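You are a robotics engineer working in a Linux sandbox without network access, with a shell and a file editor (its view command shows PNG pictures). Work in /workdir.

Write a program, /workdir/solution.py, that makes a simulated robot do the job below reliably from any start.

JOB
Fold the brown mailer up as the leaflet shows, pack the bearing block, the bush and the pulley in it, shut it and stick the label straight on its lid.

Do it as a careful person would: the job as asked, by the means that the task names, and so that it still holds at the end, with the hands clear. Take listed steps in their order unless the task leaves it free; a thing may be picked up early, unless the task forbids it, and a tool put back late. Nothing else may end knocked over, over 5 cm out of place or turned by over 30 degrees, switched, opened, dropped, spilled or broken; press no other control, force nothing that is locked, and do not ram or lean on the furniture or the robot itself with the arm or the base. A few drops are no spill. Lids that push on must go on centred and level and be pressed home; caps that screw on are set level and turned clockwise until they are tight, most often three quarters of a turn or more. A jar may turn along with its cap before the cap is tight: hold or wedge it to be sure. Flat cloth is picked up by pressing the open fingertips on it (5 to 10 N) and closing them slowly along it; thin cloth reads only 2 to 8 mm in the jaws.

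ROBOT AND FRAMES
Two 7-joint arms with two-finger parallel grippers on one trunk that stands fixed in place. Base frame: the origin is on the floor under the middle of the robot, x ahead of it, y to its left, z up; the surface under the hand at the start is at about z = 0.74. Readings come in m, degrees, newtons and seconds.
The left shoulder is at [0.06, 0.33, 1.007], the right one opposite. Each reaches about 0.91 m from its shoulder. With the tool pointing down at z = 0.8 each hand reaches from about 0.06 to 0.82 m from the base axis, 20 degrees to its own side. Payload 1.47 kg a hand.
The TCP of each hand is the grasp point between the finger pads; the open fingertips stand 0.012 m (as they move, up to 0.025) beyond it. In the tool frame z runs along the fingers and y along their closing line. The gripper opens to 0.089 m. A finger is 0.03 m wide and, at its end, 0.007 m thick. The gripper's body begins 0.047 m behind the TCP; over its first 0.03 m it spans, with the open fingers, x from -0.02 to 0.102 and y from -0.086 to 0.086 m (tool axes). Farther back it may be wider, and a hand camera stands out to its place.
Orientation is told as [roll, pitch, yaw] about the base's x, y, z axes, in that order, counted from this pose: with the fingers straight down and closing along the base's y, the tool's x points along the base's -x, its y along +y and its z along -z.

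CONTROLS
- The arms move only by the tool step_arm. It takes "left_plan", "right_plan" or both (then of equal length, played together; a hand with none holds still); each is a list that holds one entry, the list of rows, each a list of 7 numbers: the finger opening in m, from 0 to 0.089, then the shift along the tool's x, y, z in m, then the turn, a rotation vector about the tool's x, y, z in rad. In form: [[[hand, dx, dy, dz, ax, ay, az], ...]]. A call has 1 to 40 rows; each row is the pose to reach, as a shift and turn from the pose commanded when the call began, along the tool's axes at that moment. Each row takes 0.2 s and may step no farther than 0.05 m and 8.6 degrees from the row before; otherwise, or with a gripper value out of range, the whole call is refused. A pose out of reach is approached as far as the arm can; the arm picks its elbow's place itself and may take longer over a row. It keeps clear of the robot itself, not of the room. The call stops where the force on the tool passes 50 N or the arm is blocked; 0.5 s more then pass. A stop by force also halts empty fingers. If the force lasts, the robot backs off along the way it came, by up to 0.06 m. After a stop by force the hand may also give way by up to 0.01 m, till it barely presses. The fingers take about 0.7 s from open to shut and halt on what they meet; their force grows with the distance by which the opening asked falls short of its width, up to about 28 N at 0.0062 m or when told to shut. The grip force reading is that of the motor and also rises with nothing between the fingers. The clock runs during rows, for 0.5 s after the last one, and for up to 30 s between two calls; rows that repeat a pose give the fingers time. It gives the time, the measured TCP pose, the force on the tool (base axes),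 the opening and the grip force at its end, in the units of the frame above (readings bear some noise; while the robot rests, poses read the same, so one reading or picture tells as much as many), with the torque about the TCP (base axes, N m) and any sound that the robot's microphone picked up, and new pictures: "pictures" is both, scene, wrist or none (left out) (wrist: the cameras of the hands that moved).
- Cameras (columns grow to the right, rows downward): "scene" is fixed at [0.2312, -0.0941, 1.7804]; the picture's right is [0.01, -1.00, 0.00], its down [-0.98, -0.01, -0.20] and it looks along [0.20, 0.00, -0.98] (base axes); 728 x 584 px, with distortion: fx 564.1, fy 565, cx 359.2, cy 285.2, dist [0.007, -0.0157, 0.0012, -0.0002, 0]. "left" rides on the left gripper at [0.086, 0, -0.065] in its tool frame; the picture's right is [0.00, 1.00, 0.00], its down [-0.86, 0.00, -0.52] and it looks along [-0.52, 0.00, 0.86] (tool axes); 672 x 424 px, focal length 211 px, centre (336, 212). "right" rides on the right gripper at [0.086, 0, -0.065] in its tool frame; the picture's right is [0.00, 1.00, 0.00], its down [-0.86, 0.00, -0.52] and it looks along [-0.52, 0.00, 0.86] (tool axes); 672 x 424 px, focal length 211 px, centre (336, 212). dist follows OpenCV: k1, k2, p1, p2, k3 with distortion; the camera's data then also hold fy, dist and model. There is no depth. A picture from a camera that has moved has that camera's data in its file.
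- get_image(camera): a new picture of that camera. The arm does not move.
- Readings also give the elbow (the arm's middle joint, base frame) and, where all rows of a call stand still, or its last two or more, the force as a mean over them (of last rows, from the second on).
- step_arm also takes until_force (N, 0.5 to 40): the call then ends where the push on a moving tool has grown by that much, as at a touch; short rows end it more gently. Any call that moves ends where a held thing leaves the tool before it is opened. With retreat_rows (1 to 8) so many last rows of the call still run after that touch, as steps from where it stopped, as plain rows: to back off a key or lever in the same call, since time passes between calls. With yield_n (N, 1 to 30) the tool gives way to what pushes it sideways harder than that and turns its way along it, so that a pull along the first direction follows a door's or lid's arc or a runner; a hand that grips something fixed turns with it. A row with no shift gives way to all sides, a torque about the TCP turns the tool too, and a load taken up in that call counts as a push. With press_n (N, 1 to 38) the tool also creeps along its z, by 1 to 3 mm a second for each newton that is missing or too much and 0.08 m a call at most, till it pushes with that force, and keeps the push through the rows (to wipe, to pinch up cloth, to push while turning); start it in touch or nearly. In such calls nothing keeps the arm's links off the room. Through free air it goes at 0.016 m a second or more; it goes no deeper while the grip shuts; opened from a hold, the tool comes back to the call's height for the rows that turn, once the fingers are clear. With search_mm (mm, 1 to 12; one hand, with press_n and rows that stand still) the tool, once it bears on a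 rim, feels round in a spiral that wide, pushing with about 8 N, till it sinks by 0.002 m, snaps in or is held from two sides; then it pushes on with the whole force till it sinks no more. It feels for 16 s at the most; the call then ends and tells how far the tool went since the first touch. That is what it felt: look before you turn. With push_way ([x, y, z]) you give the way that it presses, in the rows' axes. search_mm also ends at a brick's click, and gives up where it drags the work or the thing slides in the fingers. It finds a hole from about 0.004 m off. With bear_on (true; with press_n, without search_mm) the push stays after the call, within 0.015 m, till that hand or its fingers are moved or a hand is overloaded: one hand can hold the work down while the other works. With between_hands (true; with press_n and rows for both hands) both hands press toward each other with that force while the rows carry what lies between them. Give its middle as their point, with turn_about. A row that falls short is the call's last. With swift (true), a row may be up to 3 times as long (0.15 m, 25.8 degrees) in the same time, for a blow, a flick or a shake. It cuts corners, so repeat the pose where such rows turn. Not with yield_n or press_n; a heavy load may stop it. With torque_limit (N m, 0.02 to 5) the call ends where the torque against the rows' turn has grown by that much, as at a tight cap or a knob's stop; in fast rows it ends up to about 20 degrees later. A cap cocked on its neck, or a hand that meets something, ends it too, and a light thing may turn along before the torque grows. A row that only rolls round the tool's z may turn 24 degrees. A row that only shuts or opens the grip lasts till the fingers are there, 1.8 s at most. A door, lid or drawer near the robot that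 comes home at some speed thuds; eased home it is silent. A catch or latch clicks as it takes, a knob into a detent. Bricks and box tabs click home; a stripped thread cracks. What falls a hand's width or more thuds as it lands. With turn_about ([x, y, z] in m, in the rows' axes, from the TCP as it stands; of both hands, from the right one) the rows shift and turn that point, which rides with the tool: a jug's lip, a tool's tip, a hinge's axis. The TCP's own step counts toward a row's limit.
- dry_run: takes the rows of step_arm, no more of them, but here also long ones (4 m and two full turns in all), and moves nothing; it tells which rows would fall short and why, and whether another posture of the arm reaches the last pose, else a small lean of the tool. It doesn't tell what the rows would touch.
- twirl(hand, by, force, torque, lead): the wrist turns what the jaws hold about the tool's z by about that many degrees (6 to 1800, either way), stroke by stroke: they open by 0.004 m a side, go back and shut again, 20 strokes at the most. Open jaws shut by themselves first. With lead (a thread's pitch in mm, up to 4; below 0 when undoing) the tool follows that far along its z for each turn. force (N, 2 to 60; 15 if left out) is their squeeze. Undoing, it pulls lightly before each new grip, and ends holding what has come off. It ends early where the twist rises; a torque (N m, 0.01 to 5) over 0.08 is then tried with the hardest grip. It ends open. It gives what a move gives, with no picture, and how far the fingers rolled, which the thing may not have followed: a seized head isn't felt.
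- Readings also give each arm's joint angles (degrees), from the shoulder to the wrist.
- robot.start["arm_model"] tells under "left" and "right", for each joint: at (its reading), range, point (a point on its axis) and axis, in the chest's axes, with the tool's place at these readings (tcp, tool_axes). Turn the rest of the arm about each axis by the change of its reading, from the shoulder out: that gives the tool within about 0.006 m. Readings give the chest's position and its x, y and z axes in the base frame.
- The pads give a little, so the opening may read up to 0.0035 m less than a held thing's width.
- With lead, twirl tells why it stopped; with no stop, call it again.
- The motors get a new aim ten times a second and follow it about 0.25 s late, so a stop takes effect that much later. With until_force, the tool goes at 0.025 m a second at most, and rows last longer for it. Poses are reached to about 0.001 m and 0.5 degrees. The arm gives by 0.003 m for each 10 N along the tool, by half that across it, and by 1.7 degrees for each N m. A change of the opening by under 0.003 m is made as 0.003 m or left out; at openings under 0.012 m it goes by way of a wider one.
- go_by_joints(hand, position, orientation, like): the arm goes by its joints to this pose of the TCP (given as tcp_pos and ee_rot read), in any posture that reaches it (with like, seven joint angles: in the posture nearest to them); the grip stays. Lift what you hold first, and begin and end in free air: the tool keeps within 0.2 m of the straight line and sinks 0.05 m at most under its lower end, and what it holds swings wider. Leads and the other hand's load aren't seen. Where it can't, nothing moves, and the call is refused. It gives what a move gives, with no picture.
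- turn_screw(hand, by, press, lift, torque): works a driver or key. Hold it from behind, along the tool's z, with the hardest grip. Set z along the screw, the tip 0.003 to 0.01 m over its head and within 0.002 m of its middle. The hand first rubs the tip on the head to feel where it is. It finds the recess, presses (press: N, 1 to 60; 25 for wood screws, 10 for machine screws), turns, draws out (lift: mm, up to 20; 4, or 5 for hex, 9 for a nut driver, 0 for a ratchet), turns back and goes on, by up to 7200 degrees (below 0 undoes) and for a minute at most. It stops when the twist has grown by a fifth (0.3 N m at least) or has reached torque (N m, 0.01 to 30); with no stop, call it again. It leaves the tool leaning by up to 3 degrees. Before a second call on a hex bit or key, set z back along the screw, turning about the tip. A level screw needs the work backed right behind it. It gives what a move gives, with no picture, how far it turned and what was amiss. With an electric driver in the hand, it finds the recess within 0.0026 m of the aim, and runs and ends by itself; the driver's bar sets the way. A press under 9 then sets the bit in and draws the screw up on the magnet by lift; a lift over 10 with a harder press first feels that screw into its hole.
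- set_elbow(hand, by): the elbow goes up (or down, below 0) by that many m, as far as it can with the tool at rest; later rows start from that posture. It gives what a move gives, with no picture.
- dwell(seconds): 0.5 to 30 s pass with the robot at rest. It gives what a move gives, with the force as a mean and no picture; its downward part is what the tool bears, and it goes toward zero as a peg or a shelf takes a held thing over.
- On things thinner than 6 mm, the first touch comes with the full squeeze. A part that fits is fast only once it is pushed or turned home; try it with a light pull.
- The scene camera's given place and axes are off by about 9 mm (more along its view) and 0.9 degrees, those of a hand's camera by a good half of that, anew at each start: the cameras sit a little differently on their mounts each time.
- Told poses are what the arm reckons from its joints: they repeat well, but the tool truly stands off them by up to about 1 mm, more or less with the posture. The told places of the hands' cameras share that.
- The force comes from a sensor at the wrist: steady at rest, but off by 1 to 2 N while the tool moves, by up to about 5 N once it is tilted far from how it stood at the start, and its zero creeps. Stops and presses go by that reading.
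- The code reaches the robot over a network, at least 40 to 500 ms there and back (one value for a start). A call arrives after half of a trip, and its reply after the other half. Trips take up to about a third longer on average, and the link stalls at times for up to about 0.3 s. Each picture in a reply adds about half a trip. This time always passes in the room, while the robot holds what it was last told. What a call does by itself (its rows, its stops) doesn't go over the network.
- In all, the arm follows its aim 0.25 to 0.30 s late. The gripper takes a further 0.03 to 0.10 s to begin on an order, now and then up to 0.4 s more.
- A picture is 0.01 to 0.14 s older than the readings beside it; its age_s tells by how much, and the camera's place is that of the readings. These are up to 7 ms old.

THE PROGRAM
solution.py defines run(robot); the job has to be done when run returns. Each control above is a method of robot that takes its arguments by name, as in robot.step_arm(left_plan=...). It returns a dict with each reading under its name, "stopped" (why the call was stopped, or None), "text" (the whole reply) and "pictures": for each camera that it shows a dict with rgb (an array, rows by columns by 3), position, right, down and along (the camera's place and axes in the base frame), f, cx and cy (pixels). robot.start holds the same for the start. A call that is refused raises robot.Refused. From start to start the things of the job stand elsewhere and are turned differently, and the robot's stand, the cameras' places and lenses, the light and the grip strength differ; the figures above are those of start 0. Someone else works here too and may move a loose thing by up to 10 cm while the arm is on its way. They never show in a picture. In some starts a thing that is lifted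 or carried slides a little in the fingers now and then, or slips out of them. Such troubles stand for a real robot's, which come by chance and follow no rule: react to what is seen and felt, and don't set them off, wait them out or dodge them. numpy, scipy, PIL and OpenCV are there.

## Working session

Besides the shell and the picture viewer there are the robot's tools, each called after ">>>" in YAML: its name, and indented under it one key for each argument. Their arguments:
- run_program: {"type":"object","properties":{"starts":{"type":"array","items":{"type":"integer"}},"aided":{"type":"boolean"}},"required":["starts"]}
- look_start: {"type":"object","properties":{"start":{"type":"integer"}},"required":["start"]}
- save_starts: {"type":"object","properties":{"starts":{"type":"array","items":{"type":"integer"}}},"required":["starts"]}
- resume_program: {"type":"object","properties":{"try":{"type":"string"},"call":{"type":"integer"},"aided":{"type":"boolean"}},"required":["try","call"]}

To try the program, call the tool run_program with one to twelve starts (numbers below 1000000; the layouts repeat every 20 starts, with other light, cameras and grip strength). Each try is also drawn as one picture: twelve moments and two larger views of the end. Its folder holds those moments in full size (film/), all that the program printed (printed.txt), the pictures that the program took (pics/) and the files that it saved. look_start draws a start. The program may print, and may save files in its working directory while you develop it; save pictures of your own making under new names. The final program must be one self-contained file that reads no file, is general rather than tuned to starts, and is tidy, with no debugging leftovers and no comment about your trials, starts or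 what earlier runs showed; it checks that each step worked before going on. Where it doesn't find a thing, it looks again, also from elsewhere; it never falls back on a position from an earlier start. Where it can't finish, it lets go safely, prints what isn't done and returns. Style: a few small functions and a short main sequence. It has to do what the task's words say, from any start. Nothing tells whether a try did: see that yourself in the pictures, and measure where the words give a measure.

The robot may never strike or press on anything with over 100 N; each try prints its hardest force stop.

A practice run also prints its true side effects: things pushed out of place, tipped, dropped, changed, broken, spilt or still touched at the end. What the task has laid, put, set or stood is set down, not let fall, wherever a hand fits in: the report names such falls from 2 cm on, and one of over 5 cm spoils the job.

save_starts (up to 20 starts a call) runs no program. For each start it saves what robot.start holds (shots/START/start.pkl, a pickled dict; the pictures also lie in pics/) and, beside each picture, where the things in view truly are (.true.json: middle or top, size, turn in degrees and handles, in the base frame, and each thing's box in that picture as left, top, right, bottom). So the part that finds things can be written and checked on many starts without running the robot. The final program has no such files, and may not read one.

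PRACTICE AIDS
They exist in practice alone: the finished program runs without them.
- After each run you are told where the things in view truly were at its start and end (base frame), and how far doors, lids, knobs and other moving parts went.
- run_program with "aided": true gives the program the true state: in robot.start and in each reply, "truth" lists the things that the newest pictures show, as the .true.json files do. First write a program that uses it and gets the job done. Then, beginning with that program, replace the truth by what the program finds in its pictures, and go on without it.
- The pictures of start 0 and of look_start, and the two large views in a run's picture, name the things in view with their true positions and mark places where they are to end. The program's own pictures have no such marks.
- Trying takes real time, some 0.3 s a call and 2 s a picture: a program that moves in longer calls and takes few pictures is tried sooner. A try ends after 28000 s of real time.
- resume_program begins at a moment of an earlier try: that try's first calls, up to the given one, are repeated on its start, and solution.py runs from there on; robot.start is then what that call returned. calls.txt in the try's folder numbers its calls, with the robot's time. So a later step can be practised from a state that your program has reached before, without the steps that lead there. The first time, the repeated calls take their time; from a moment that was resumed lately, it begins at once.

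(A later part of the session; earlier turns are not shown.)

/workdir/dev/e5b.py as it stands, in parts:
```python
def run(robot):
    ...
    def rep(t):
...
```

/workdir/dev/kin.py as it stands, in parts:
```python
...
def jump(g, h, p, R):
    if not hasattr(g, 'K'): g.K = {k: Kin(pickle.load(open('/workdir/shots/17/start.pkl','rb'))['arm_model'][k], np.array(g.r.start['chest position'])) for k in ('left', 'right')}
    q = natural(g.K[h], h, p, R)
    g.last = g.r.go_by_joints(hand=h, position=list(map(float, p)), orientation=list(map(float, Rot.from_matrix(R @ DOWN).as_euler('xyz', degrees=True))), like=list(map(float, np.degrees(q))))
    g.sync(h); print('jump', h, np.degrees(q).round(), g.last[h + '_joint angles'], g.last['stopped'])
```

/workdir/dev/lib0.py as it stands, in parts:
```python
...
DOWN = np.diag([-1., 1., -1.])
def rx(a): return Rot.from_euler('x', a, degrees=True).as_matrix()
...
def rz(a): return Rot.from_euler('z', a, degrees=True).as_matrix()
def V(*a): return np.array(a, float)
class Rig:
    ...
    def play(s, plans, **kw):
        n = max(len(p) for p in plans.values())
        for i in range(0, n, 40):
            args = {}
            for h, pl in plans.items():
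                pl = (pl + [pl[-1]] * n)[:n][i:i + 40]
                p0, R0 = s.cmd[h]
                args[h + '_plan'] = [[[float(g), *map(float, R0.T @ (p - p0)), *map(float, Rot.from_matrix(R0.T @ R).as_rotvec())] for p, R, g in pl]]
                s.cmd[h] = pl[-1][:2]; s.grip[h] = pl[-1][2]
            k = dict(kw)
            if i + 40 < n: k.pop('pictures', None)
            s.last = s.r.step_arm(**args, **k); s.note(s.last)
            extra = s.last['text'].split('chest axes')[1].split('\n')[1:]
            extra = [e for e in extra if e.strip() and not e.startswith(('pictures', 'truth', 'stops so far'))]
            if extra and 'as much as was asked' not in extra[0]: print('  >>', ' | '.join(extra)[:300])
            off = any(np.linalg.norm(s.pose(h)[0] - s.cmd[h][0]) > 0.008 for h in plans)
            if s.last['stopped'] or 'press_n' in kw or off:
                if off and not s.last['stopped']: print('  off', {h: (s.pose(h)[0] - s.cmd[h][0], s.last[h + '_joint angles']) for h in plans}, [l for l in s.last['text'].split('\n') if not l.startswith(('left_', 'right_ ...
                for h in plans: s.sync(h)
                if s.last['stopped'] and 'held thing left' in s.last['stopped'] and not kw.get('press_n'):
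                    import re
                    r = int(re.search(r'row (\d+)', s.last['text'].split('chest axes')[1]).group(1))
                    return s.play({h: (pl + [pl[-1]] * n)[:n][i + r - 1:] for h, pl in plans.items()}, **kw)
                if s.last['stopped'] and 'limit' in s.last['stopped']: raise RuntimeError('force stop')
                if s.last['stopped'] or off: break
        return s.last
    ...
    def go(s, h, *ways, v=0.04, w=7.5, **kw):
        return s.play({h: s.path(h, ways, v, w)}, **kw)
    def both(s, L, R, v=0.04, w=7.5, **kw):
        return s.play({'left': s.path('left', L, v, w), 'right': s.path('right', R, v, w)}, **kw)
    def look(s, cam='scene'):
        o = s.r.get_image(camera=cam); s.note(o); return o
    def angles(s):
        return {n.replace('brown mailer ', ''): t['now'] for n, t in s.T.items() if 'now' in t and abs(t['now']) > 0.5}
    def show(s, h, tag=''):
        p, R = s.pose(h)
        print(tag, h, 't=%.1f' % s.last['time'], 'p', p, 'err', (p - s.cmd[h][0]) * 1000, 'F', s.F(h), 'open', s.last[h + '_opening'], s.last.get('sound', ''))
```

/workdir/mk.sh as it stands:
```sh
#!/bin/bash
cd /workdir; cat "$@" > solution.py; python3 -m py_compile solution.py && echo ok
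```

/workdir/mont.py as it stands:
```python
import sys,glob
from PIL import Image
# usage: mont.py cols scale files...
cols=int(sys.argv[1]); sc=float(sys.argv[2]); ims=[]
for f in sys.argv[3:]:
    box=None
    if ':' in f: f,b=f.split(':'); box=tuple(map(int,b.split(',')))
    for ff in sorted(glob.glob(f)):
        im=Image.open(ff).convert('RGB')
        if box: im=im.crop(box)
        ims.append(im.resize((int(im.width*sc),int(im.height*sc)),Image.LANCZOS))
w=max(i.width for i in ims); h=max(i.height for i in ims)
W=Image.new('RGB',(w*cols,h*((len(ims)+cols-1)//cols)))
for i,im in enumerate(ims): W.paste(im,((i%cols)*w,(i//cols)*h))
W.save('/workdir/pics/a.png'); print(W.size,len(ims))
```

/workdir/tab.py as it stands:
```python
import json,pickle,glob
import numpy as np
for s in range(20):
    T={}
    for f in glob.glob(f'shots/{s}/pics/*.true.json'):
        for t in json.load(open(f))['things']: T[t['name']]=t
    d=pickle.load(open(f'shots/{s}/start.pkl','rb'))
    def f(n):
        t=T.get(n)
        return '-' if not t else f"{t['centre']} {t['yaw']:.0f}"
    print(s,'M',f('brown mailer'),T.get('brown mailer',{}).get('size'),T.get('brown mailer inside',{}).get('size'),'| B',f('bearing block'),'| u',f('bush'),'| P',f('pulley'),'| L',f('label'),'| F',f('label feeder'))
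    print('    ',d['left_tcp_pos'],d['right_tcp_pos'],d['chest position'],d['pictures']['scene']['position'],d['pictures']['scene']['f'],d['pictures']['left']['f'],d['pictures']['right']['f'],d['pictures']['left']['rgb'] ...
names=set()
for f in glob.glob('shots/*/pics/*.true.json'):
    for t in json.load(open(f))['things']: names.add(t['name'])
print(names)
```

View /workdir/start0/pics/000_scene.png

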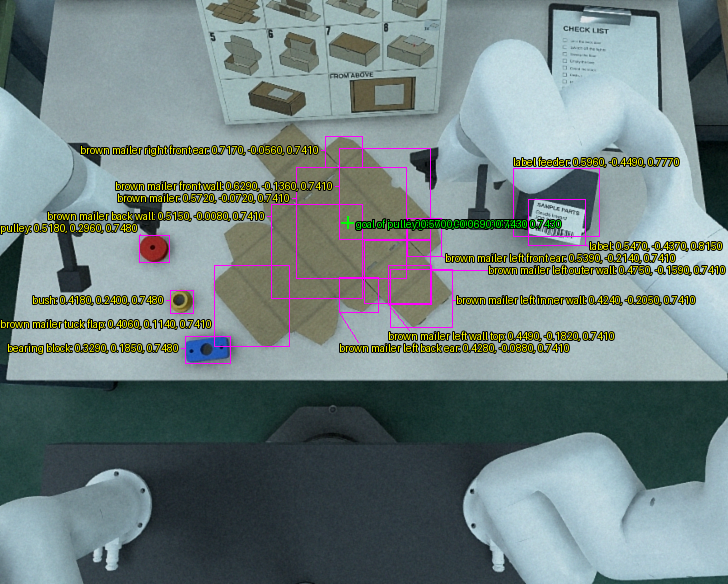

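```bash
cd /workdir; python3 tab.py; python3 mont.py 2 1 start0/pics/000_left.png start0/pics/000_right.png; ls pics; cat geo.py
```

```text
0 M [0.572, -0.072, 0.741] 42 [0.196, 0.108, 0.003] [0.152, 0.081] | B [0.329, 0.185, 0.748] -83 | u [0.418, 0.24, 0.748] 10 | P [0.518, 0.296, 0.748] -79 | L [0.547, -0.437, 0.815] -103 | F [0.596, -0.449, 0.777] -103
     [0.4623, 0.2267, 1.0712] [0.5604, -0.2459, 0.9844] [0.0, -0.0001, 1.0072] [ 0.2312 -0.0941  1.7804] 564.1 211.1 211.1 (424, 672, 3) [[0.074, 0.038, 0.016], [0.042, 0.042, 0.016], [0.05, 0.05, 0.016], [0.09, 0.066, 0.0]]
1 M [0.484, -0.053, 0.741] 29 [0.196, 0.108, 0.003] [0.152, 0.081] | B [0.358, 0.299, 0.748] 106 | u [0.582, 0.371, 0.748] 116 | P [0.556, 0.282, 0.748] 98 | L [0.542, -0.422, 0.815] -76 | F -
     [0.4788, 0.2226, 1.0075] [0.4499, -0.1068, 1.002] [0.0002, -0.0002, 1.0069] [ 0.0661 -0.6715  1.4554] 792.1 211.1 211.1 (424, 672, 3) [[0.074, 0.038, 0.016], [0.042, 0.042, 0.016], [0.05, 0.05, 0.016], [0.09, 0.066, 0.0]]
2 M [0.572, 0.009, 0.741] 157 [0.196, 0.108, 0.003] [0.152, 0.081] | B [0.687, 0.416, 0.748] 42 | u [0.48, 0.245, 0.748] -42 | P [0.708, 0.242, 0.748] -138 | L [0.603, -0.288, 0.815] -111 | F -
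     [0.3846, 0.2576, 1.0647] [0.38, -0.0954, 1.0842] [0.0, 0.0, 1.007] [ 0.1192 -0.8703  1.6122] 792.1 211.1 211.1 (424, 672, 3) [[0.074, 0.038, 0.016], [0.042, 0.042, 0.016], [0.05, 0.05, 0.016], [0.09, 0.066, 0.0]]
3 M [0.386, -0.068, 0.741] -94 [0.196, 0.108, 0.003] [0.152, 0.081] | B [0.295, 0.192, 0.748] 160 | u [0.443, 0.233, 0.748] -167 | P [0.587, 0.106, 0.748] 22 | L [0.448, -0.363, 0.815] -109 | F -
     [0.429, 0.1735, 1.0247] [0.4214, -0.1917, 1.0479] [0.0002, 0.0002, 1.0069] [ 0.1344 -1.0661  1.5936] 792.1 211.1 211.1 (424, 672, 3) [[0.074, 0.038, 0.016], [0.042, 0.042, 0.016], [0.05, 0.05, 0.016], [0.09, 0.066, 0.0]]
4 M [0.404, 0.135, 0.741] -104 [0.196, 0.108, 0.003] [0.152, 0.081] | B [0.618, 0.259, 0.748] -12 | u [0.514, 0.471, 0.748] -173 | P [0.353, 0.366, 0.748] 162 | L [0.559, -0.231, 0.815] -73 | F [0.607, -0.217, 0.777] -73
     [0.4307, 0.4745, 1.0681] [0.4622, -0.0252, 0.9788] [-0.0001, 0.0, 1.007] [0.3738 0.874  1.4163] 550.8 211.1 211.1 (424, 672, 3) [[0.074, 0.038, 0.016], [0.042, 0.042, 0.016], [0.05, 0.05, 0.016], [0.09, 0.066, 0.0]]
5 M [0.485, -0.012, 0.741] -73 [0.196, 0.108, 0.003] [0.152, 0.081] | B [0.387, 0.309, 0.748] -117 | u [0.554, 0.287, 0.748] 137 | P [0.643, 0.234, 0.748] -88 | L [0.573, -0.361, 0.815] -52 | F [0.612, -0.33, 0.777] -52
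     [0.4372, 0.305, 1.0473] [0.621, -0.2037, 0.9829] [0.0001, -0.0001, 1.0072] [ 0.3442 -0.804   1.4105] 792.1 211.1 211.1 (424, 672, 3) [[0.074, 0.038, 0.016], [0.042, 0.042, 0.016], [0.05, 0.05, 0.016], [0.09, 0.066, 0.0]]
6 M [0.453, 0.035, 0.741] -140 [0.196, 0.108, 0.003] [0.152, 0.081] | B [0.381, 0.26, 0.748] -55 | u [0.471, 0.285, 0.748] -31 | P [0.623, 0.231, 0.748] 140 | L [0.443, -0.448, 0.815] -106 | F -
     [0.3783, 0.2665, 1.0803] [0.4532, -0.0942, 1.0412] [0.0001, -0.0001, 1.007] [0.3673 0.5715 1.5539] 586.8 211.1 211.1 (424, 672, 3) [[0.074, 0.038, 0.016], [0.042, 0.042, 0.016], [0.05, 0.05, 0.016], [0.09, 0.066, 0.0]]
7 M [0.413, 0.143, 0.741] -58 [0.196, 0.108, 0.003] [0.152, 0.081] | B [0.47, 0.55, 0.748] -89 | u [0.34, 0.579, 0.748] -97 | P [0.451, 0.467, 0.748] 1 | L [0.407, -0.296, 0.815] -68 | F -
     [0.4456, 0.4595, 1.0601] [0.4626, 0.0145, 1.0805] [-0.0002, 0.0, 1.0071] [ 0.257  -0.0556  1.8401] 688.5 211.1 211.1 (424, 672, 3) [[0.074, 0.038, 0.016], [0.042, 0.042, 0.016], [0.05, 0.05, 0.016], [0.09, 0.066, 0.0]]
8 M [0.448, -0.14, 0.741] -103 [0.196, 0.108, 0.003] [0.152, 0.081] | B [0.615, 0.338, 0.748] 77 | u [0.685, 0.202, 0.748] -19 | P [0.569, 0.095, 0.748] -25 | L [0.522, -0.477, 0.815] -80 | F [0.571, -0.468, 0.777] -80
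     [0.4214, 0.1918, 1.0822] [0.5043, -0.3204, 0.9995] [-0.0, -0.0, 1.007] [0.3734 0.7172 1.3848] 600.7 211.1 211.1 (424, 672, 3) [[0.074, 0.038, 0.016], [0.042, 0.042, 0.016], [0.05, 0.05, 0.016], [0.09, 0.066, 0.0]]
9 M [0.481, -0.018, 0.741] 7 [0.196, 0.108, 0.003] [0.152, 0.081] | B [0.335, 0.265, 0.748] -49 | u [0.349, 0.419, 0.748] -90 | P [0.576, 0.288, 0.748] -41 | L [0.31, -0.226, 0.815] -118 | F [0.354, -0.25, 0.777] -118
     [0.365, 0.2837, 1.0799] [0.499, -0.0704, 1.0435] [0.0001, -0.0001, 1.0069] [0.3275 1.075  1.6564] 792.1 211.1 211.1 (424, 672, 3) [[0.074, 0.038, 0.016], [0.042, 0.042, 0.016], [0.05, 0.05, 0.016], [0.09, 0.066, 0.0]]
10 M [0.51, -0.021, 0.741] -50 [0.196, 0.108, 0.003] [0.152, 0.081] | B [0.502, 0.297, 0.748] 163 | u [0.575, 0.398, 0.748] 177 | P [0.629, 0.259, 0.748] 34 | L [0.432, -0.435, 0.815] -96 | F -
     [0.399, 0.2346, 1.0573] [0.4822, -0.092, 1.0044] [-0.0001, 0.0001, 1.0069] [ 0.1232 -0.6504  1.4868] 706.5 211.1 211.1 (424, 672, 3) [[0.074, 0.038, 0.016], [0.042, 0.042, 0.016], [0.05, 0.05, 0.016], [0.09, 0.066, 0.0]]
11 M [0.422, 0.001, 0.741] -145 [0.196, 0.108, 0.003] [0.152, 0.081] | B [0.544, 0.201, 0.748] 149 | u [0.281, 0.262, 0.748] -123 | P [0.616, 0.336, 0.748] -85 | L [0.469, -0.401, 0.815] -66 | F -
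     [0.4072, 0.2198, 1.0319] [0.3835, -0.0799, 1.066] [0.0002, 0.0001, 1.0071] [ 0.2069 -0.957   1.7847] 792.1 211.1 211.1 (424, 672, 3) [[0.074, 0.038, 0.016], [0.042, 0.042, 0.016], [0.05, 0.05, 0.016], [0.09, 0.066, 0.0]]
12 M [0.482, -0.031, 0.741] -120 [0.196, 0.108, 0.003] [0.152, 0.081] | B [0.622, 0.339, 0.748] 115 | u [0.578, 0.216, 0.748] 62 | P [0.433, 0.304, 0.748] -125 | L [0.448, -0.394, 0.815] -55 | F -
     [0.406, 0.2216, 1.0531] [0.4478, -0.1137, 1.0534] [0.0003, 0.0, 1.007] [ 0.1913 -0.632   1.5584] 707.6 211.1 211.1 (424, 672, 3) [[0.074, 0.038, 0.016], [0.042, 0.042, 0.016], [0.05, 0.05, 0.016], [0.09, 0.066, 0.0]]
13 M [0.539, 0.003, 0.741] 87 [0.196, 0.108, 0.003] [0.152, 0.081] | B [0.393, 0.309, 0.748] 70 | u [0.334, 0.391, 0.748] 81 | P [0.44, 0.409, 0.748] 122 | L [0.331, -0.193, 0.815] -116 | F -
     [0.4434, 0.2974, 1.0441] [0.4633, -0.0082, 1.0702] [0.0001, -0.0001, 1.0069] [ 0.4063 -0.6831  1.4855] 587.0 211.1 211.1 (424, 672, 3) [[0.074, 0.038, 0.016], [0.042, 0.042, 0.016], [0.05, 0.05, 0.016], [0.09, 0.066, 0.0]]
14 M [0.552, 0.094, 0.741] -175 [0.196, 0.108, 0.003] [0.152, 0.081] | B [0.454, 0.525, 0.748] 24 | u [0.461, 0.366, 0.748] -88 | P [0.339, 0.305, 0.748] 75 | L [0.389, -0.309, 0.815] -108 | F -
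     [0.3838, 0.3491, 1.0859] [0.5105, -0.0614, 1.0313] [0.0001, 0.0001, 1.0071] [0.0966 1.0226 1.7743] 730.7 211.1 211.1 (424, 672, 3) [[0.074, 0.038, 0.016], [0.042, 0.042, 0.016], [0.05, 0.05, 0.016], [0.09, 0.066, 0.0]]
15 M [0.573, 0.14, 0.741] -176 [0.196, 0.108, 0.003] [0.152, 0.081] | B [0.442, 0.297, 0.748] 139 | u [0.389, 0.485, 0.748] -39 | P [0.536, 0.415, 0.748] -47 | L [0.417, -0.259, 0.815] -124 | F -
     [0.4619, 0.413, 0.9772] [0.4621, -0.0251, 1.0578] [0.0, 0.0, 1.0069] [ 0.1606 -0.5872  1.4683] 718.2 211.1 211.1 (424, 672, 3) [[0.074, 0.038, 0.016], [0.042, 0.042, 0.016], [0.05, 0.05, 0.016], [0.09, 0.066, 0.0]]
16 M [0.513, 0.027, 0.741] 136 [0.196, 0.108, 0.003] [0.152, 0.081] | B [0.321, 0.324, 0.748] 22 | u [0.435, 0.433, 0.748] 132 | P [0.582, 0.345, 0.748] -136 | L [0.416, -0.36, 0.815] -90 | F -
     [0.3787, 0.2668, 1.0851] [0.5011, -0.0952, 1.0475] [-0.0, 0.0, 1.0072] [ 0.2759 -0.6273  1.5332] 704.4 211.1 211.1 (424, 672, 3) [[0.074, 0.038, 0.016], [0.042, 0.042, 0.016], [0.05, 0.05, 0.016], [0.09, 0.066, 0.0]]
17 M [0.473, 0.022, 0.741] -86 [0.196, 0.108, 0.003] [0.152, 0.081] | B [0.496, 0.302, 0.748] 92 | u [0.608, 0.188, 0.748] 167 | P [0.346, 0.29, 0.748] -176 | L [0.515, -0.321, 0.815] -123 | F -
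     [0.3993, 0.234, 1.0563] [0.494, -0.0844, 1.0636] [-0.0001, 0.0, 1.0072] [ 0.1852 -0.747   1.3848] 697.4 211.1 211.1 (424, 672, 3) [[0.074, 0.038, 0.016], [0.042, 0.042, 0.016], [0.05, 0.05, 0.016], [0.09, 0.066, 0.0]]
18 M [0.49, -0.035, 0.741] -7 [0.196, 0.108, 0.003] [0.152, 0.081] | B [0.387, 0.312, 0.748] -57 | u [0.37, 0.204, 0.748] 98 | P [0.563, 0.298, 0.748] 87 | L [0.507, -0.349, 0.815] -120 | F -
     [0.4526, 0.2914, 1.0043] [0.4296, -0.1722, 1.0497] [-0.0001, -0.0, 1.0071] [ 0.2786 -0.815   1.3595] 723.9 211.1 211.1 (424, 672, 3) [[0.074, 0.038, 0.016], [0.042, 0.042, 0.016], [0.05, 0.05, 0.016], [0.09, 0.066, 0.0]]
19 M [0.647, -0.042, 0.741] 120 [0.196, 0.108, 0.003] [0.152, 0.081] | B [0.566, 0.269, 0.748] 114 | u [0.539, 0.378, 0.748] 115 | P [0.692, 0.225, 0.748] -62 | L [0.595, -0.381, 0.815] -84 | F -
     [0.4139, 0.2071, 1.0404] [0.4499, -0.1089, 1.015] [-0.0001, -0.0001, 1.007] [0.3263 0.983  1.6355] 764.2 211.1 211.1 (424, 672, 3) [[0.074, 0.038, 0.016], [0.042, 0.042, 0.016], [0.05, 0.05, 0.016], [0.09, 0.066, 0.0]]
{'brown mailer back wall', 'brown mailer left front ear', 'brown mailer right wall top', 'brown mailer tuck flap', 'brown mailer right back ear', 'bush', 'pulley', 'label', 'brown mailer left inner wall', 'brown mailer right front ear', 'brown mailer left back ear', 'brown mailer', 'brown mailer right lid wing', 'brown mailer front wall', 'brown mailer right inner wall', 'label feeder', 'bearing block', 'brown mailer left lid wing', 'brown mailer lid', 'brown mailer inside', 'brown mailer left outer wall', 'brown mailer left wall top', 'brown mailer right outer wall'}
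(1344, 424) 2
a.png
all0.png
all1.png
leaf1.png
leaf5.png
leafs.png
import json,pickle,glob
import numpy as np
from collections import defaultdict
A=defaultdict(lambda: defaultdict(list))
for s in range(20):
    T={}
    for f in glob.glob(f'shots/{s}/pics/*.true.json'):
        for t in json.load(open(f))['things']: T[t['name']]=t
    m=T['brown mailer']; c=np.array(m['centre']); 
    # refine yaw by regress
    a=np.radians(m['yaw']); 
    R=np.array([[np.cos(a),-np.sin(a),0],[np.sin(a),np.cos(a),0],[0,0,1]])
    for n,t in T.items():
        if n.startswith('brown'):
            for k in ('centre','pivot','top'):
                if k in t: A[n][k].append(R.T@(np.array(t[k])-c)*1000)
            if 'handles' in t: A[n]['handle'].append(R.T@(np.array(t['handles'][0])-c)*1000)
            if 'axis' in t: A[n]['axis'].append(R.T@np.array(t['axis'])); A[n]['so'].append(t['shut_open'])
for n in sorted(A):
    print(n,{k:(np.round(np.mean(v,0),1).tolist()) for k,v in A[n].items()},len(list(A[n].values())[0]))
```

View /workdir/pics/a.png

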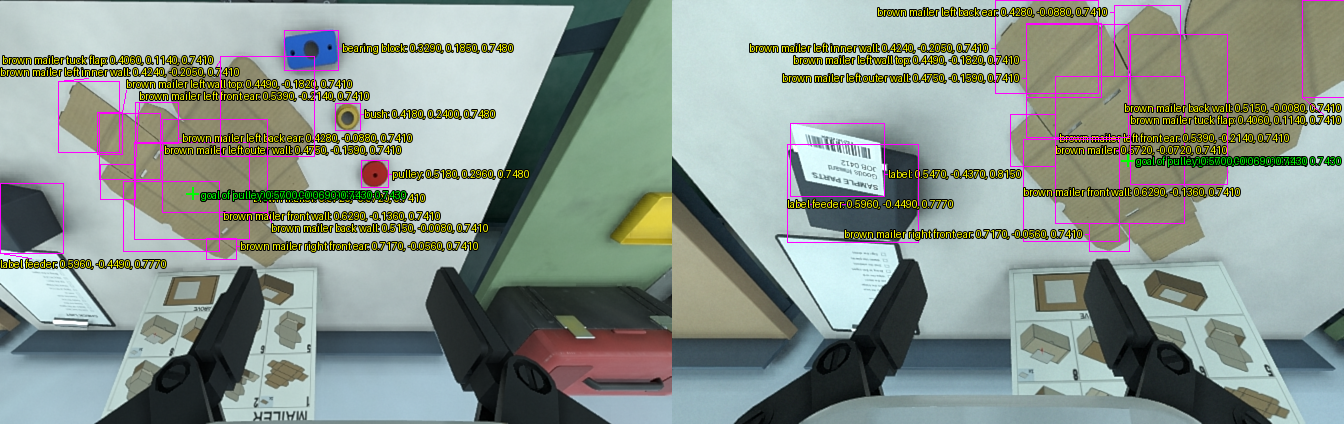

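View /workdir/pics/leaf5.png

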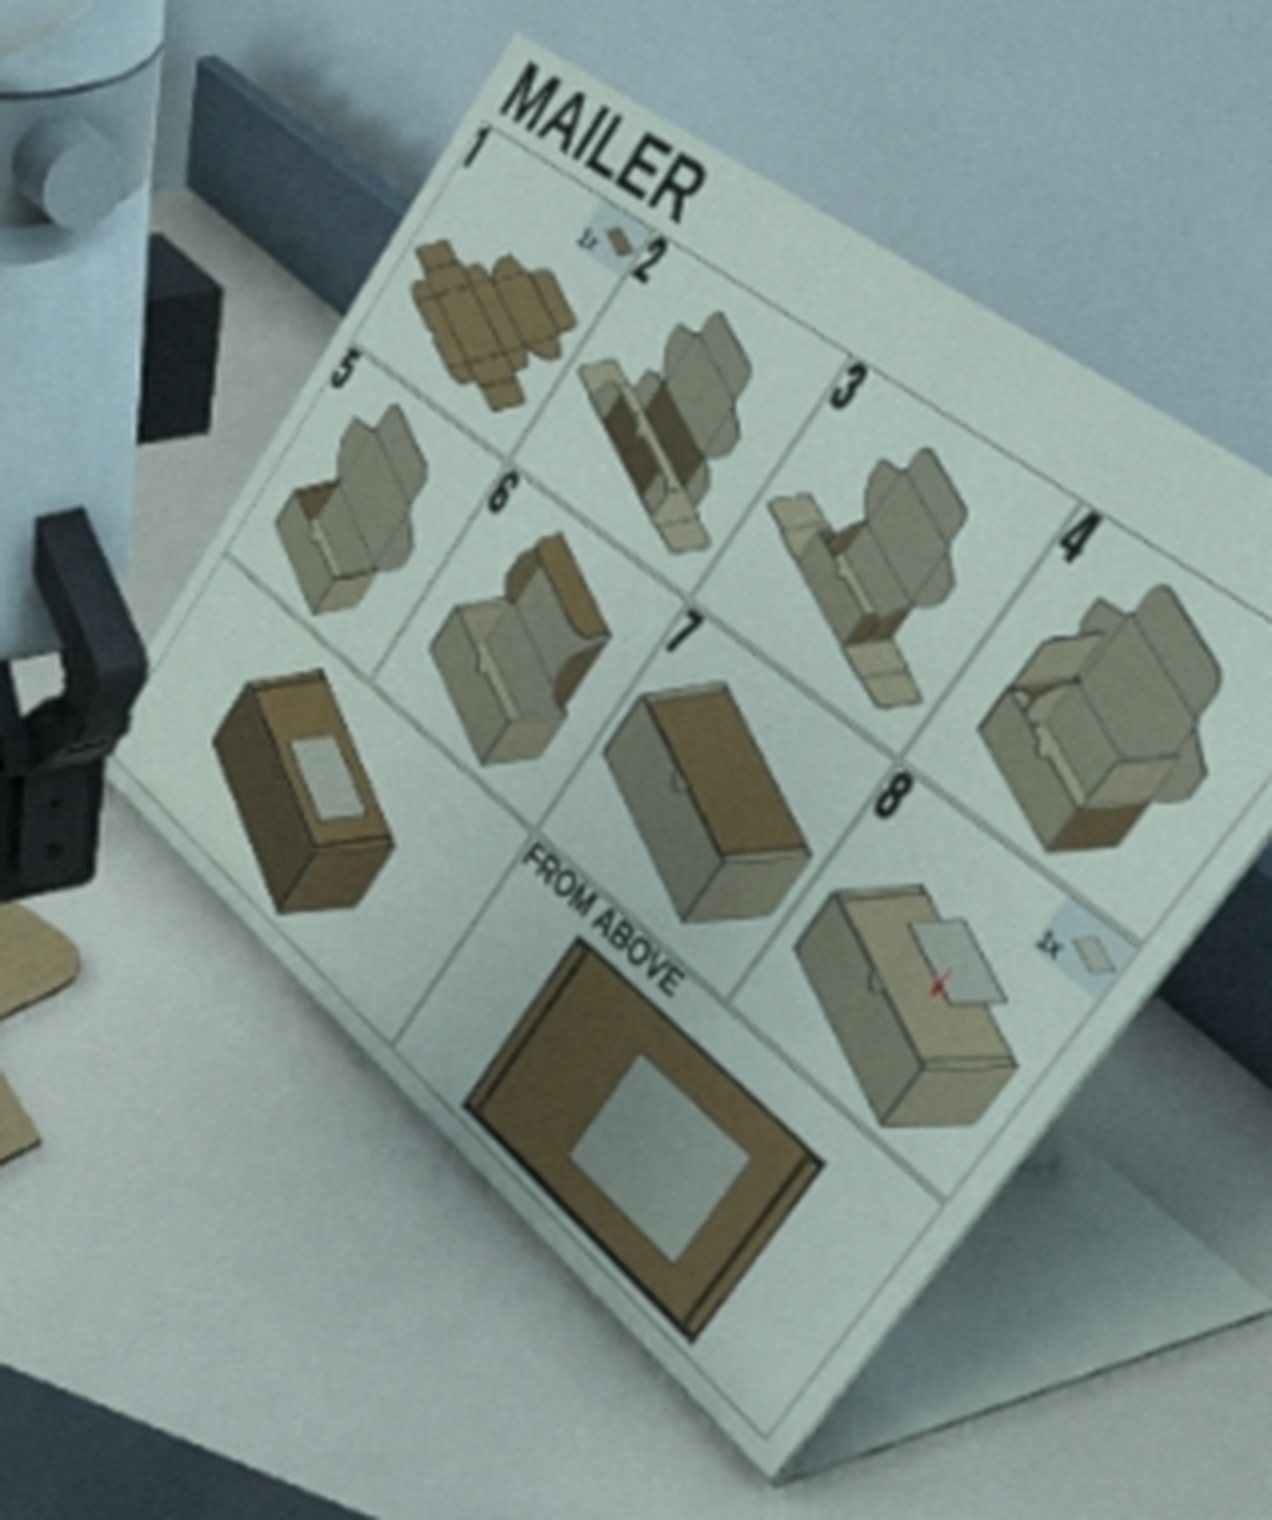

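View /workdir/pics/all0.png

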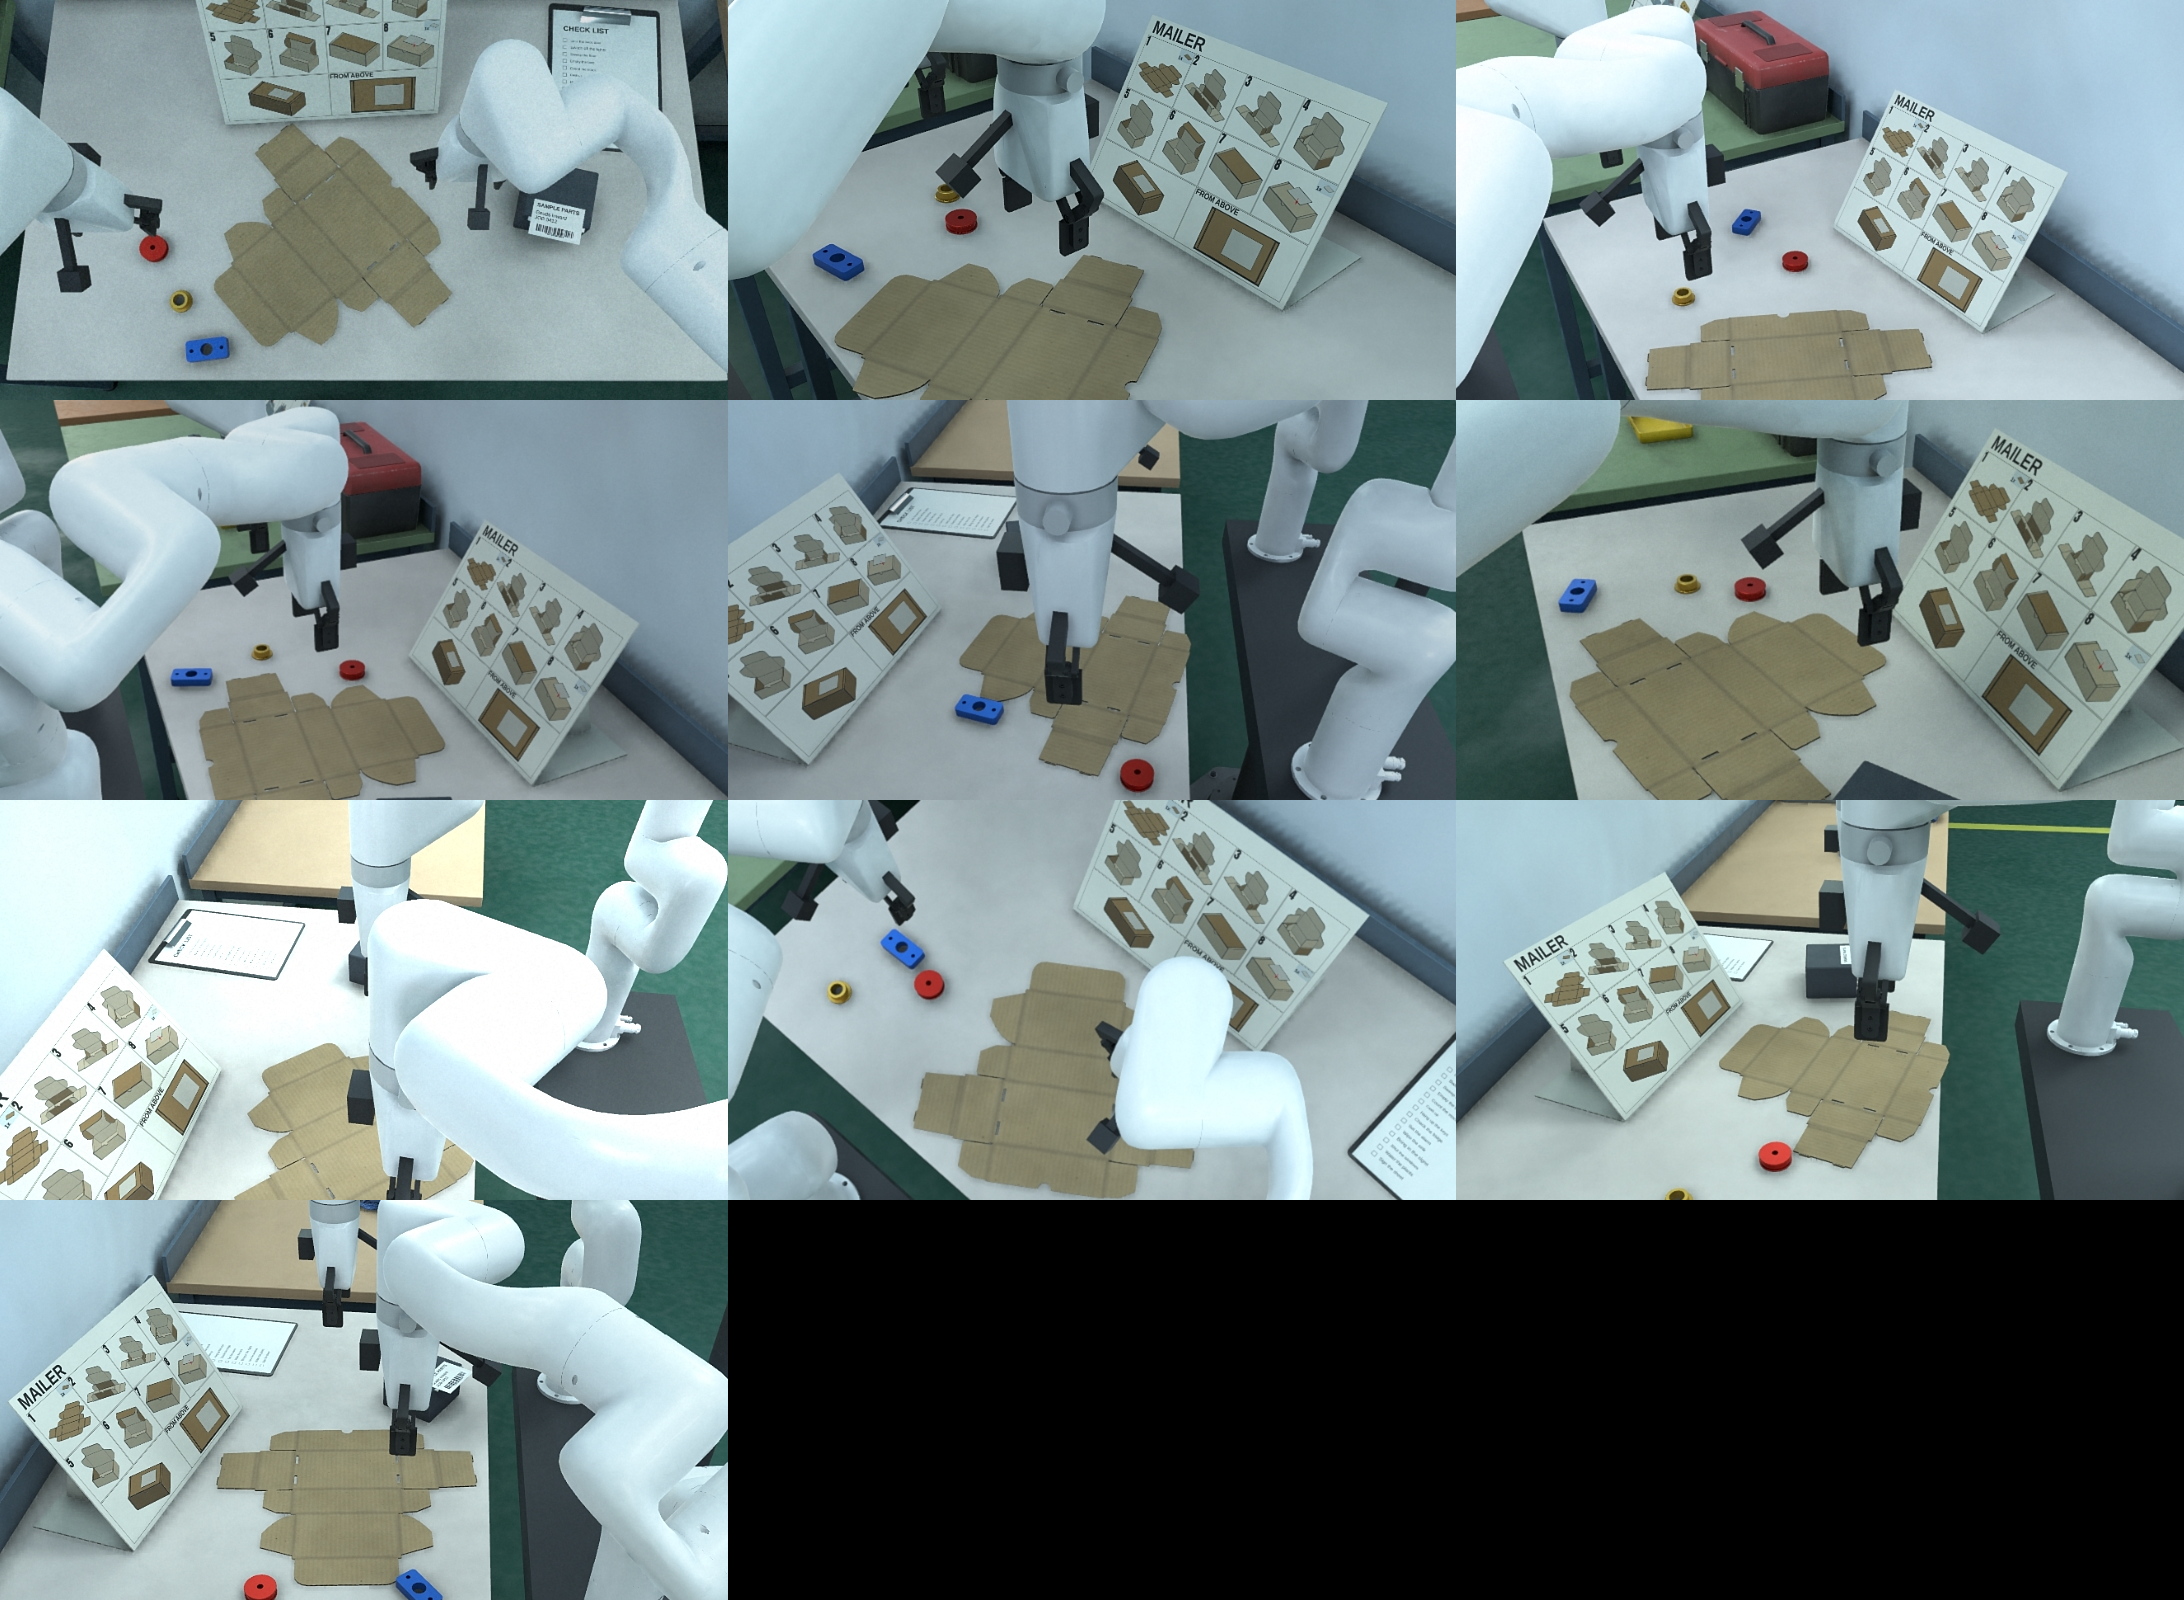

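```bash
cd /workdir; cat dev/e6.py; tail -30 runs/018_start17/printed.txt | cut -c1-220; cat runs/015_start17/calls.txt | cut -c1-150
```

```text
def run(robot):
    g = Rig(robot)
    H = (None, None); TIP = 24.5
    M = rz(-90)
    g.go('left', (V(0.47, 0.03, 0.85), M @ DOWN, 0.0))
    sg = -1
    for name, R, op in (('flat', DOWN, 0), ('p15', ry(-15) @ DOWN, 0), ('p30', ry(-30) @ DOWN, 0), ('p45', ry(-45) @ DOWN, 0), ('p45o', ry(-45) @ DOWN, 0.07), ('p60', ry(-60) @ DOWN, 0), ('r25', rx(25) @ DOWN, 0)):
        R = M @ R
        c = V(*g.T['brown mailer']['centre']) + V(0.05, 0, 0)
        low = max((R @ V(sx * 0.016, sy * (0.007 + op / 2), 0.0245))[2] * -1 for sx in (-1, 1) for sy in (-1, 1))
        p = V(c[0], c[1], 0.743 + low)
        g.go('left', (p + V(0, 0, 0.03), R, op), H, H, (p + V(0, 0, 0.003), R))
        g.go('left', (p - V(0, 0, 0.012), R), v=0.002, until_force=2); dz = g.pose('left')[0][2] - p[2]
        g.go('left', H, H, H, press_n=8, push_way=list(map(float, R.T @ V(0, 0, -1))), pictures='wrist')
        a = V(*g.T['brown mailer']['centre']); b = g.pose('left')[0]
        g.go('left', (g.cmd['left'][0] + V(0.03 * sg, 0, 0), None), v=0.005, press_n=8, push_way=list(map(float, R.T @ V(0, 0, -1))), pictures='wrist')
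        print(name, 'dz %.1f' % (dz * 1000), 'hand', g.pose('left')[0] - b, 'card', V(*g.T['brown mailer']['centre']) - a, g.F('left'))
        g.go('left', (g.cmd['left'][0] + V(0, 0, 0.03), None)); g.sync('left'); sg = -sg
a=45 [ 1.12 -4.45 -0.62] {'front wall': 40.8} [0.343, 0.008, 0.741] -88.0
a=30 [ 0.85 -0.15 -1.05] {'front wall': 28.3} [0.343, 0.008, 0.741] -88.0
a=20 [0.27 0.22 0.05] {'front wall': 20.0} [0.343, 0.008, 0.741] -88.0
a=10 [ 0.35 -1.05  0.78] {'front wall': 13.2} [0.343, 0.008, 0.741] -88.0
a=0 [ 0.38 -2.48  1.78] {'front wall': 4.7} [0.343, 0.008, 0.741] -88.0
a=45 [-0.51 -2.92 -1.78] {'front wall': 40.6} [0.344, 0.008, 0.741] -88.0
a=60 [ 0.61 -5.61  1.64] {'front wall': 53.8} [0.344, 0.008, 0.741] -88.0
a=75 [ 3.18 -7.04  7.63] {'front wall': 67.9} [0.344, 0.008, 0.741] -88.0
a=90 [ 0.91 -3.9   5.54] {'front wall': 83.1} [0.344, 0.008, 0.741] -88.0
a=75 [ 0.64 -2.2   1.54] {'front wall': 70.0} [0.344, 0.008, 0.741] -88.0
a=60 [ 0.17 -0.85 -0.75] {'front wall': 55.3} [0.344, 0.008, 0.741] -88.0
a=45 [ 0.13  0.15 -0.2 ] {'front wall': 41.5} [0.344, 0.008, 0.741] -88.0
a=90 [ 0.39 -3.73  3.93] {'front wall': 82.4} [0.344, 0.008, 0.741] -88.0
a=110 [  6.77 -13.25  18.96] {'front wall': 90.7} [0.351, 0.01, 0.741] -84.0
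  >> stopped in row 5 (right hand): the force on the tool passed its limit at 55 N (the readings are from after the stop); the commanded pose is now the measured one
Traceback (most recent call last):
  File "solution.py", line 133, in run
    g.go('right', *[arc(b) for b in np.linspace(a0, a, 2 + abs(a - a0) // 5)[1:]], H, H, H, pictures='wrist'); a0 = a; rep('a=%d' % a)
    ~~~~^^^^^^^^^^^^^^^^^^^^^^^^^^^^^^^^^^^^^^^^^^^^^^^^^^^^^^^^^^^^^^^^^^^^^^^^^^^^^^^^^^^^^^^^^^^^^^^^^^^^^
  File "solution.py", line 61, in go
    return s.play({h: s.path(h, ways, v, w)}, **kw)
           ~~~~~~^^^^^^^^^^^^^^^^^^^^^^^^^^^^^^^^^^
  File "solution.py", line 46, in play
    if s.last['stopped'] and 'limit' in s.last['stopped']: raise RuntimeError('force stop')
                                                           ^^^^^^^^^^^^^^^^^^^^^^^^^^^^^^^^
RuntimeError: force stop
1 1.7 s step_arm
2 7.3 s go_by_joints
3 13.4 s go_by_joints
4 15.3 s step_arm
5 16.4 s step_arm
6 18.6 s step_arm
7 20.1 s step_arm
8 21.5 s step_arm
9 23.1 s step_arm
10 24.6 s step_arm
11 26.7 s step_arm
12 29.0 s step_arm
13 30.3 s step_arm
```

```bash
cd /workdir; cat dev/e5b.py; cat > dev/e8.py <<'EOF'
def run(robot):
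    g = Rig(robot)
    H = (None, None)
    c = V(0.337, 0.009, 0.74); M = rz(-90); W = lambda x, y, z: c + M @ V(x, y, z) / 1000
    YL = M @ rx(-32) @ rz(-90) @ DOWN
    HP = lambda z: (W(15, 50, z) - YL @ V(0.014, 0, 0.0235), YL, 0.06)
    def under(a):
        R = M @ rx(28) @ rz(180) @ DOWN
        pt = V(30, -54, 1.5) + rx(-a) @ V(0, -54, -1.5)
        return W(*pt) - R @ V(0, 0.007, 0.0245) * np.sign((M.T @ R)[1, 1]) ** 0 + V(0, 0, 0), R, 0
    def under(a):
        R = M @ rx(28) @ rz(180) @ DOWN
        s = np.sign((M.T @ R)[1, 1])
        pt = V(30, -54, 1.5) + rx(-a) @ V(0, -56, -1.5)
        return W(*pt) - R @ V(0, 0.007 * s, 0.0245), R, 0
    def arc(a):
        R = M @ rx(np.interp(a, (20, 90, 120), (8, 0, 10))) @ rz(90) @ DOWN
        if a <= 90:
            e = V(30, -54, 1.5) + rx(-a) @ V(0, -63, -1.5)
            return W(*e) - R @ V(-0.0155, 0, 0.0245 - np.interp(a, (20, 90), (0.010, 0.017))), R, 0
        pt = V(30, -54, 1.5) + rx(-a) @ V(0, -50, -5.5)
        return W(*pt) - R @ V(-0.0115, 0, 0.0205), R, 0
    def rep(t):
        F = M.T @ V(*g.last.get('right_mean force', g.last['right_force'])); print(t, F.round(2), g.angles(), g.T['brown mailer']['centre'][:2], g.T['brown mailer']['yaw'])
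    p0 = under(-25)
    g.both([(g.cmd['left'][0] + V(0, 0, 0.12), None)], [(g.cmd['right'][0] + V(0, 0, 0.12), None)])
    g.both([HP(90)], [(p0[0] + V(-0.025, 0, 0.1), p0[1], 0)]); g.both([HP(12)], [(p0[0] + V(-0.025, 0, 0), p0[1], 0), p0])
    g.go('left', HP(-8), v=0.002, until_force=2)
    g.go('left', H, H, H, H, press_n=28, bear_on=True, push_way=list(map(float, YL.T @ V(0, 0, -1)))); g.show('left', 'card')
    g.go('right', *[under(b) for b in range(-20, 61, 8)], H, H, pictures='wrist'); rep('60')
    p = g.cmd['right'][0]
    g.go('right', (p + V(-0.04, 0, 0.01), None), (p + V(-0.04, -0.1, 0.12), M @ rz(180) @ DOWN), pictures='wrist'); rep('free')
    jump(g, 'right', V(0.3, -0.15, 0.92), DOWN)
    p0 = arc(20)
    g.go('right', (p0[0] + V(-0.01, 0, 0.1), p0[1]), (p0[0] + V(-0.01, 0, 0), p0[1]), p0, pictures='wrist'); rep('start')
    a0 = 20
    for a in (90, 30, 110, 40, 130, 50, 150, 60, 150, 60, 170, 150, 130, 110, 90, 60):
        g.go('right', *[arc(b) for b in np.linspace(a0, a, 2 + abs(a - a0) // 8)[1:]], H, H, H, pictures='wrist'); a0 = a; rep('a=%d' % a)
    robot.dwell(seconds=30); g.look('right'); print(g.angles())
EOF
python3 - <<'EOF'
import re
s=open('/workdir/dev/lib0.py').read()
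s=s.replace("                if s.last['stopped'] or off: break","                if 'out of reach' in s.last['text'] or 'would meet' in s.last['text']: raise RuntimeError('fell short')\n                if s.last['stopped'] or off: break")
open('/workdir/dev/lib0.py','w').write(s)
EOF
./mk.sh dev/lib0.py dev/kin.py dev/e8.py
```

```text
def run(robot):
    g = Rig(robot)
    H = (None, None); TIP = 24.5
    def frame():
        m = g.T['brown mailer']; c = V(*m['centre']); c[2] = 0.74; M = rz(m['yaw']); print('frame', c, m['yaw'])
        return c, M, (lambda x, y, z: c + M @ V(x, y, z) / 1000)
    c, M, W = frame()
    assert c[0] < 0.36
    YL = M @ ry(-35) @ DOWN
    HP = lambda z: (W(-60, 10, z) - YL @ V(0.014, 0, 0.0235), YL, 0.04)
    def arc(a, r=52):
        tilt = max(0, min(28, 70 - a)) - max(0, a - 100) * 0.0
        R = M @ rx(tilt) @ rz(180) @ DOWN
        pt = V(40, -52, 1.5) + rx(-a) @ V(0, -54, -1.5)
        return W(*pt) - R @ V(0, -0.007, 0.0245), R, 0
    p0 = arc(-30)
    g.both([HP(80)], [(p0[0] + V(-0.03, 0, 0.1), p0[1], 0)]); g.both([HP(12)], [(p0[0] + V(-0.03, 0, 0), p0[1], 0), p0])
    g.go('left', HP(-8), v=0.002, until_force=2)
    g.go('left', H, H, H, H, press_n=25, bear_on=True, push_way=list(map(float, YL.T @ V(0, 0, -1)))); g.show('left', 'card')
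    a0 = -30
    def rep(t):
        F = M.T @ V(*g.last.get('right_mean force', g.last['right_force'])); print(t, F.round(2), g.angles(), g.T['brown mailer']['centre'], g.T['brown mailer']['yaw'])
    for a in (-20, -10, 0, 10, 20, 30, 45, 30, 20, 10, 0, 45, 60, 75, 90, 75, 60, 45, 90, 110, 130, 110, 90, 75):
        g.go('right', *[arc(b) for b in np.linspace(a0, a, 2 + abs(a - a0) // 5)[1:]], H, H, H, pictures='wrist'); a0 = a; rep('a=%d' % a)
    g.go('right', (W(50, -160, 90), None), pictures='wrist'); print(g.angles())
    robot.dwell(seconds=30); g.look('right'); print(g.angles())
ok
```

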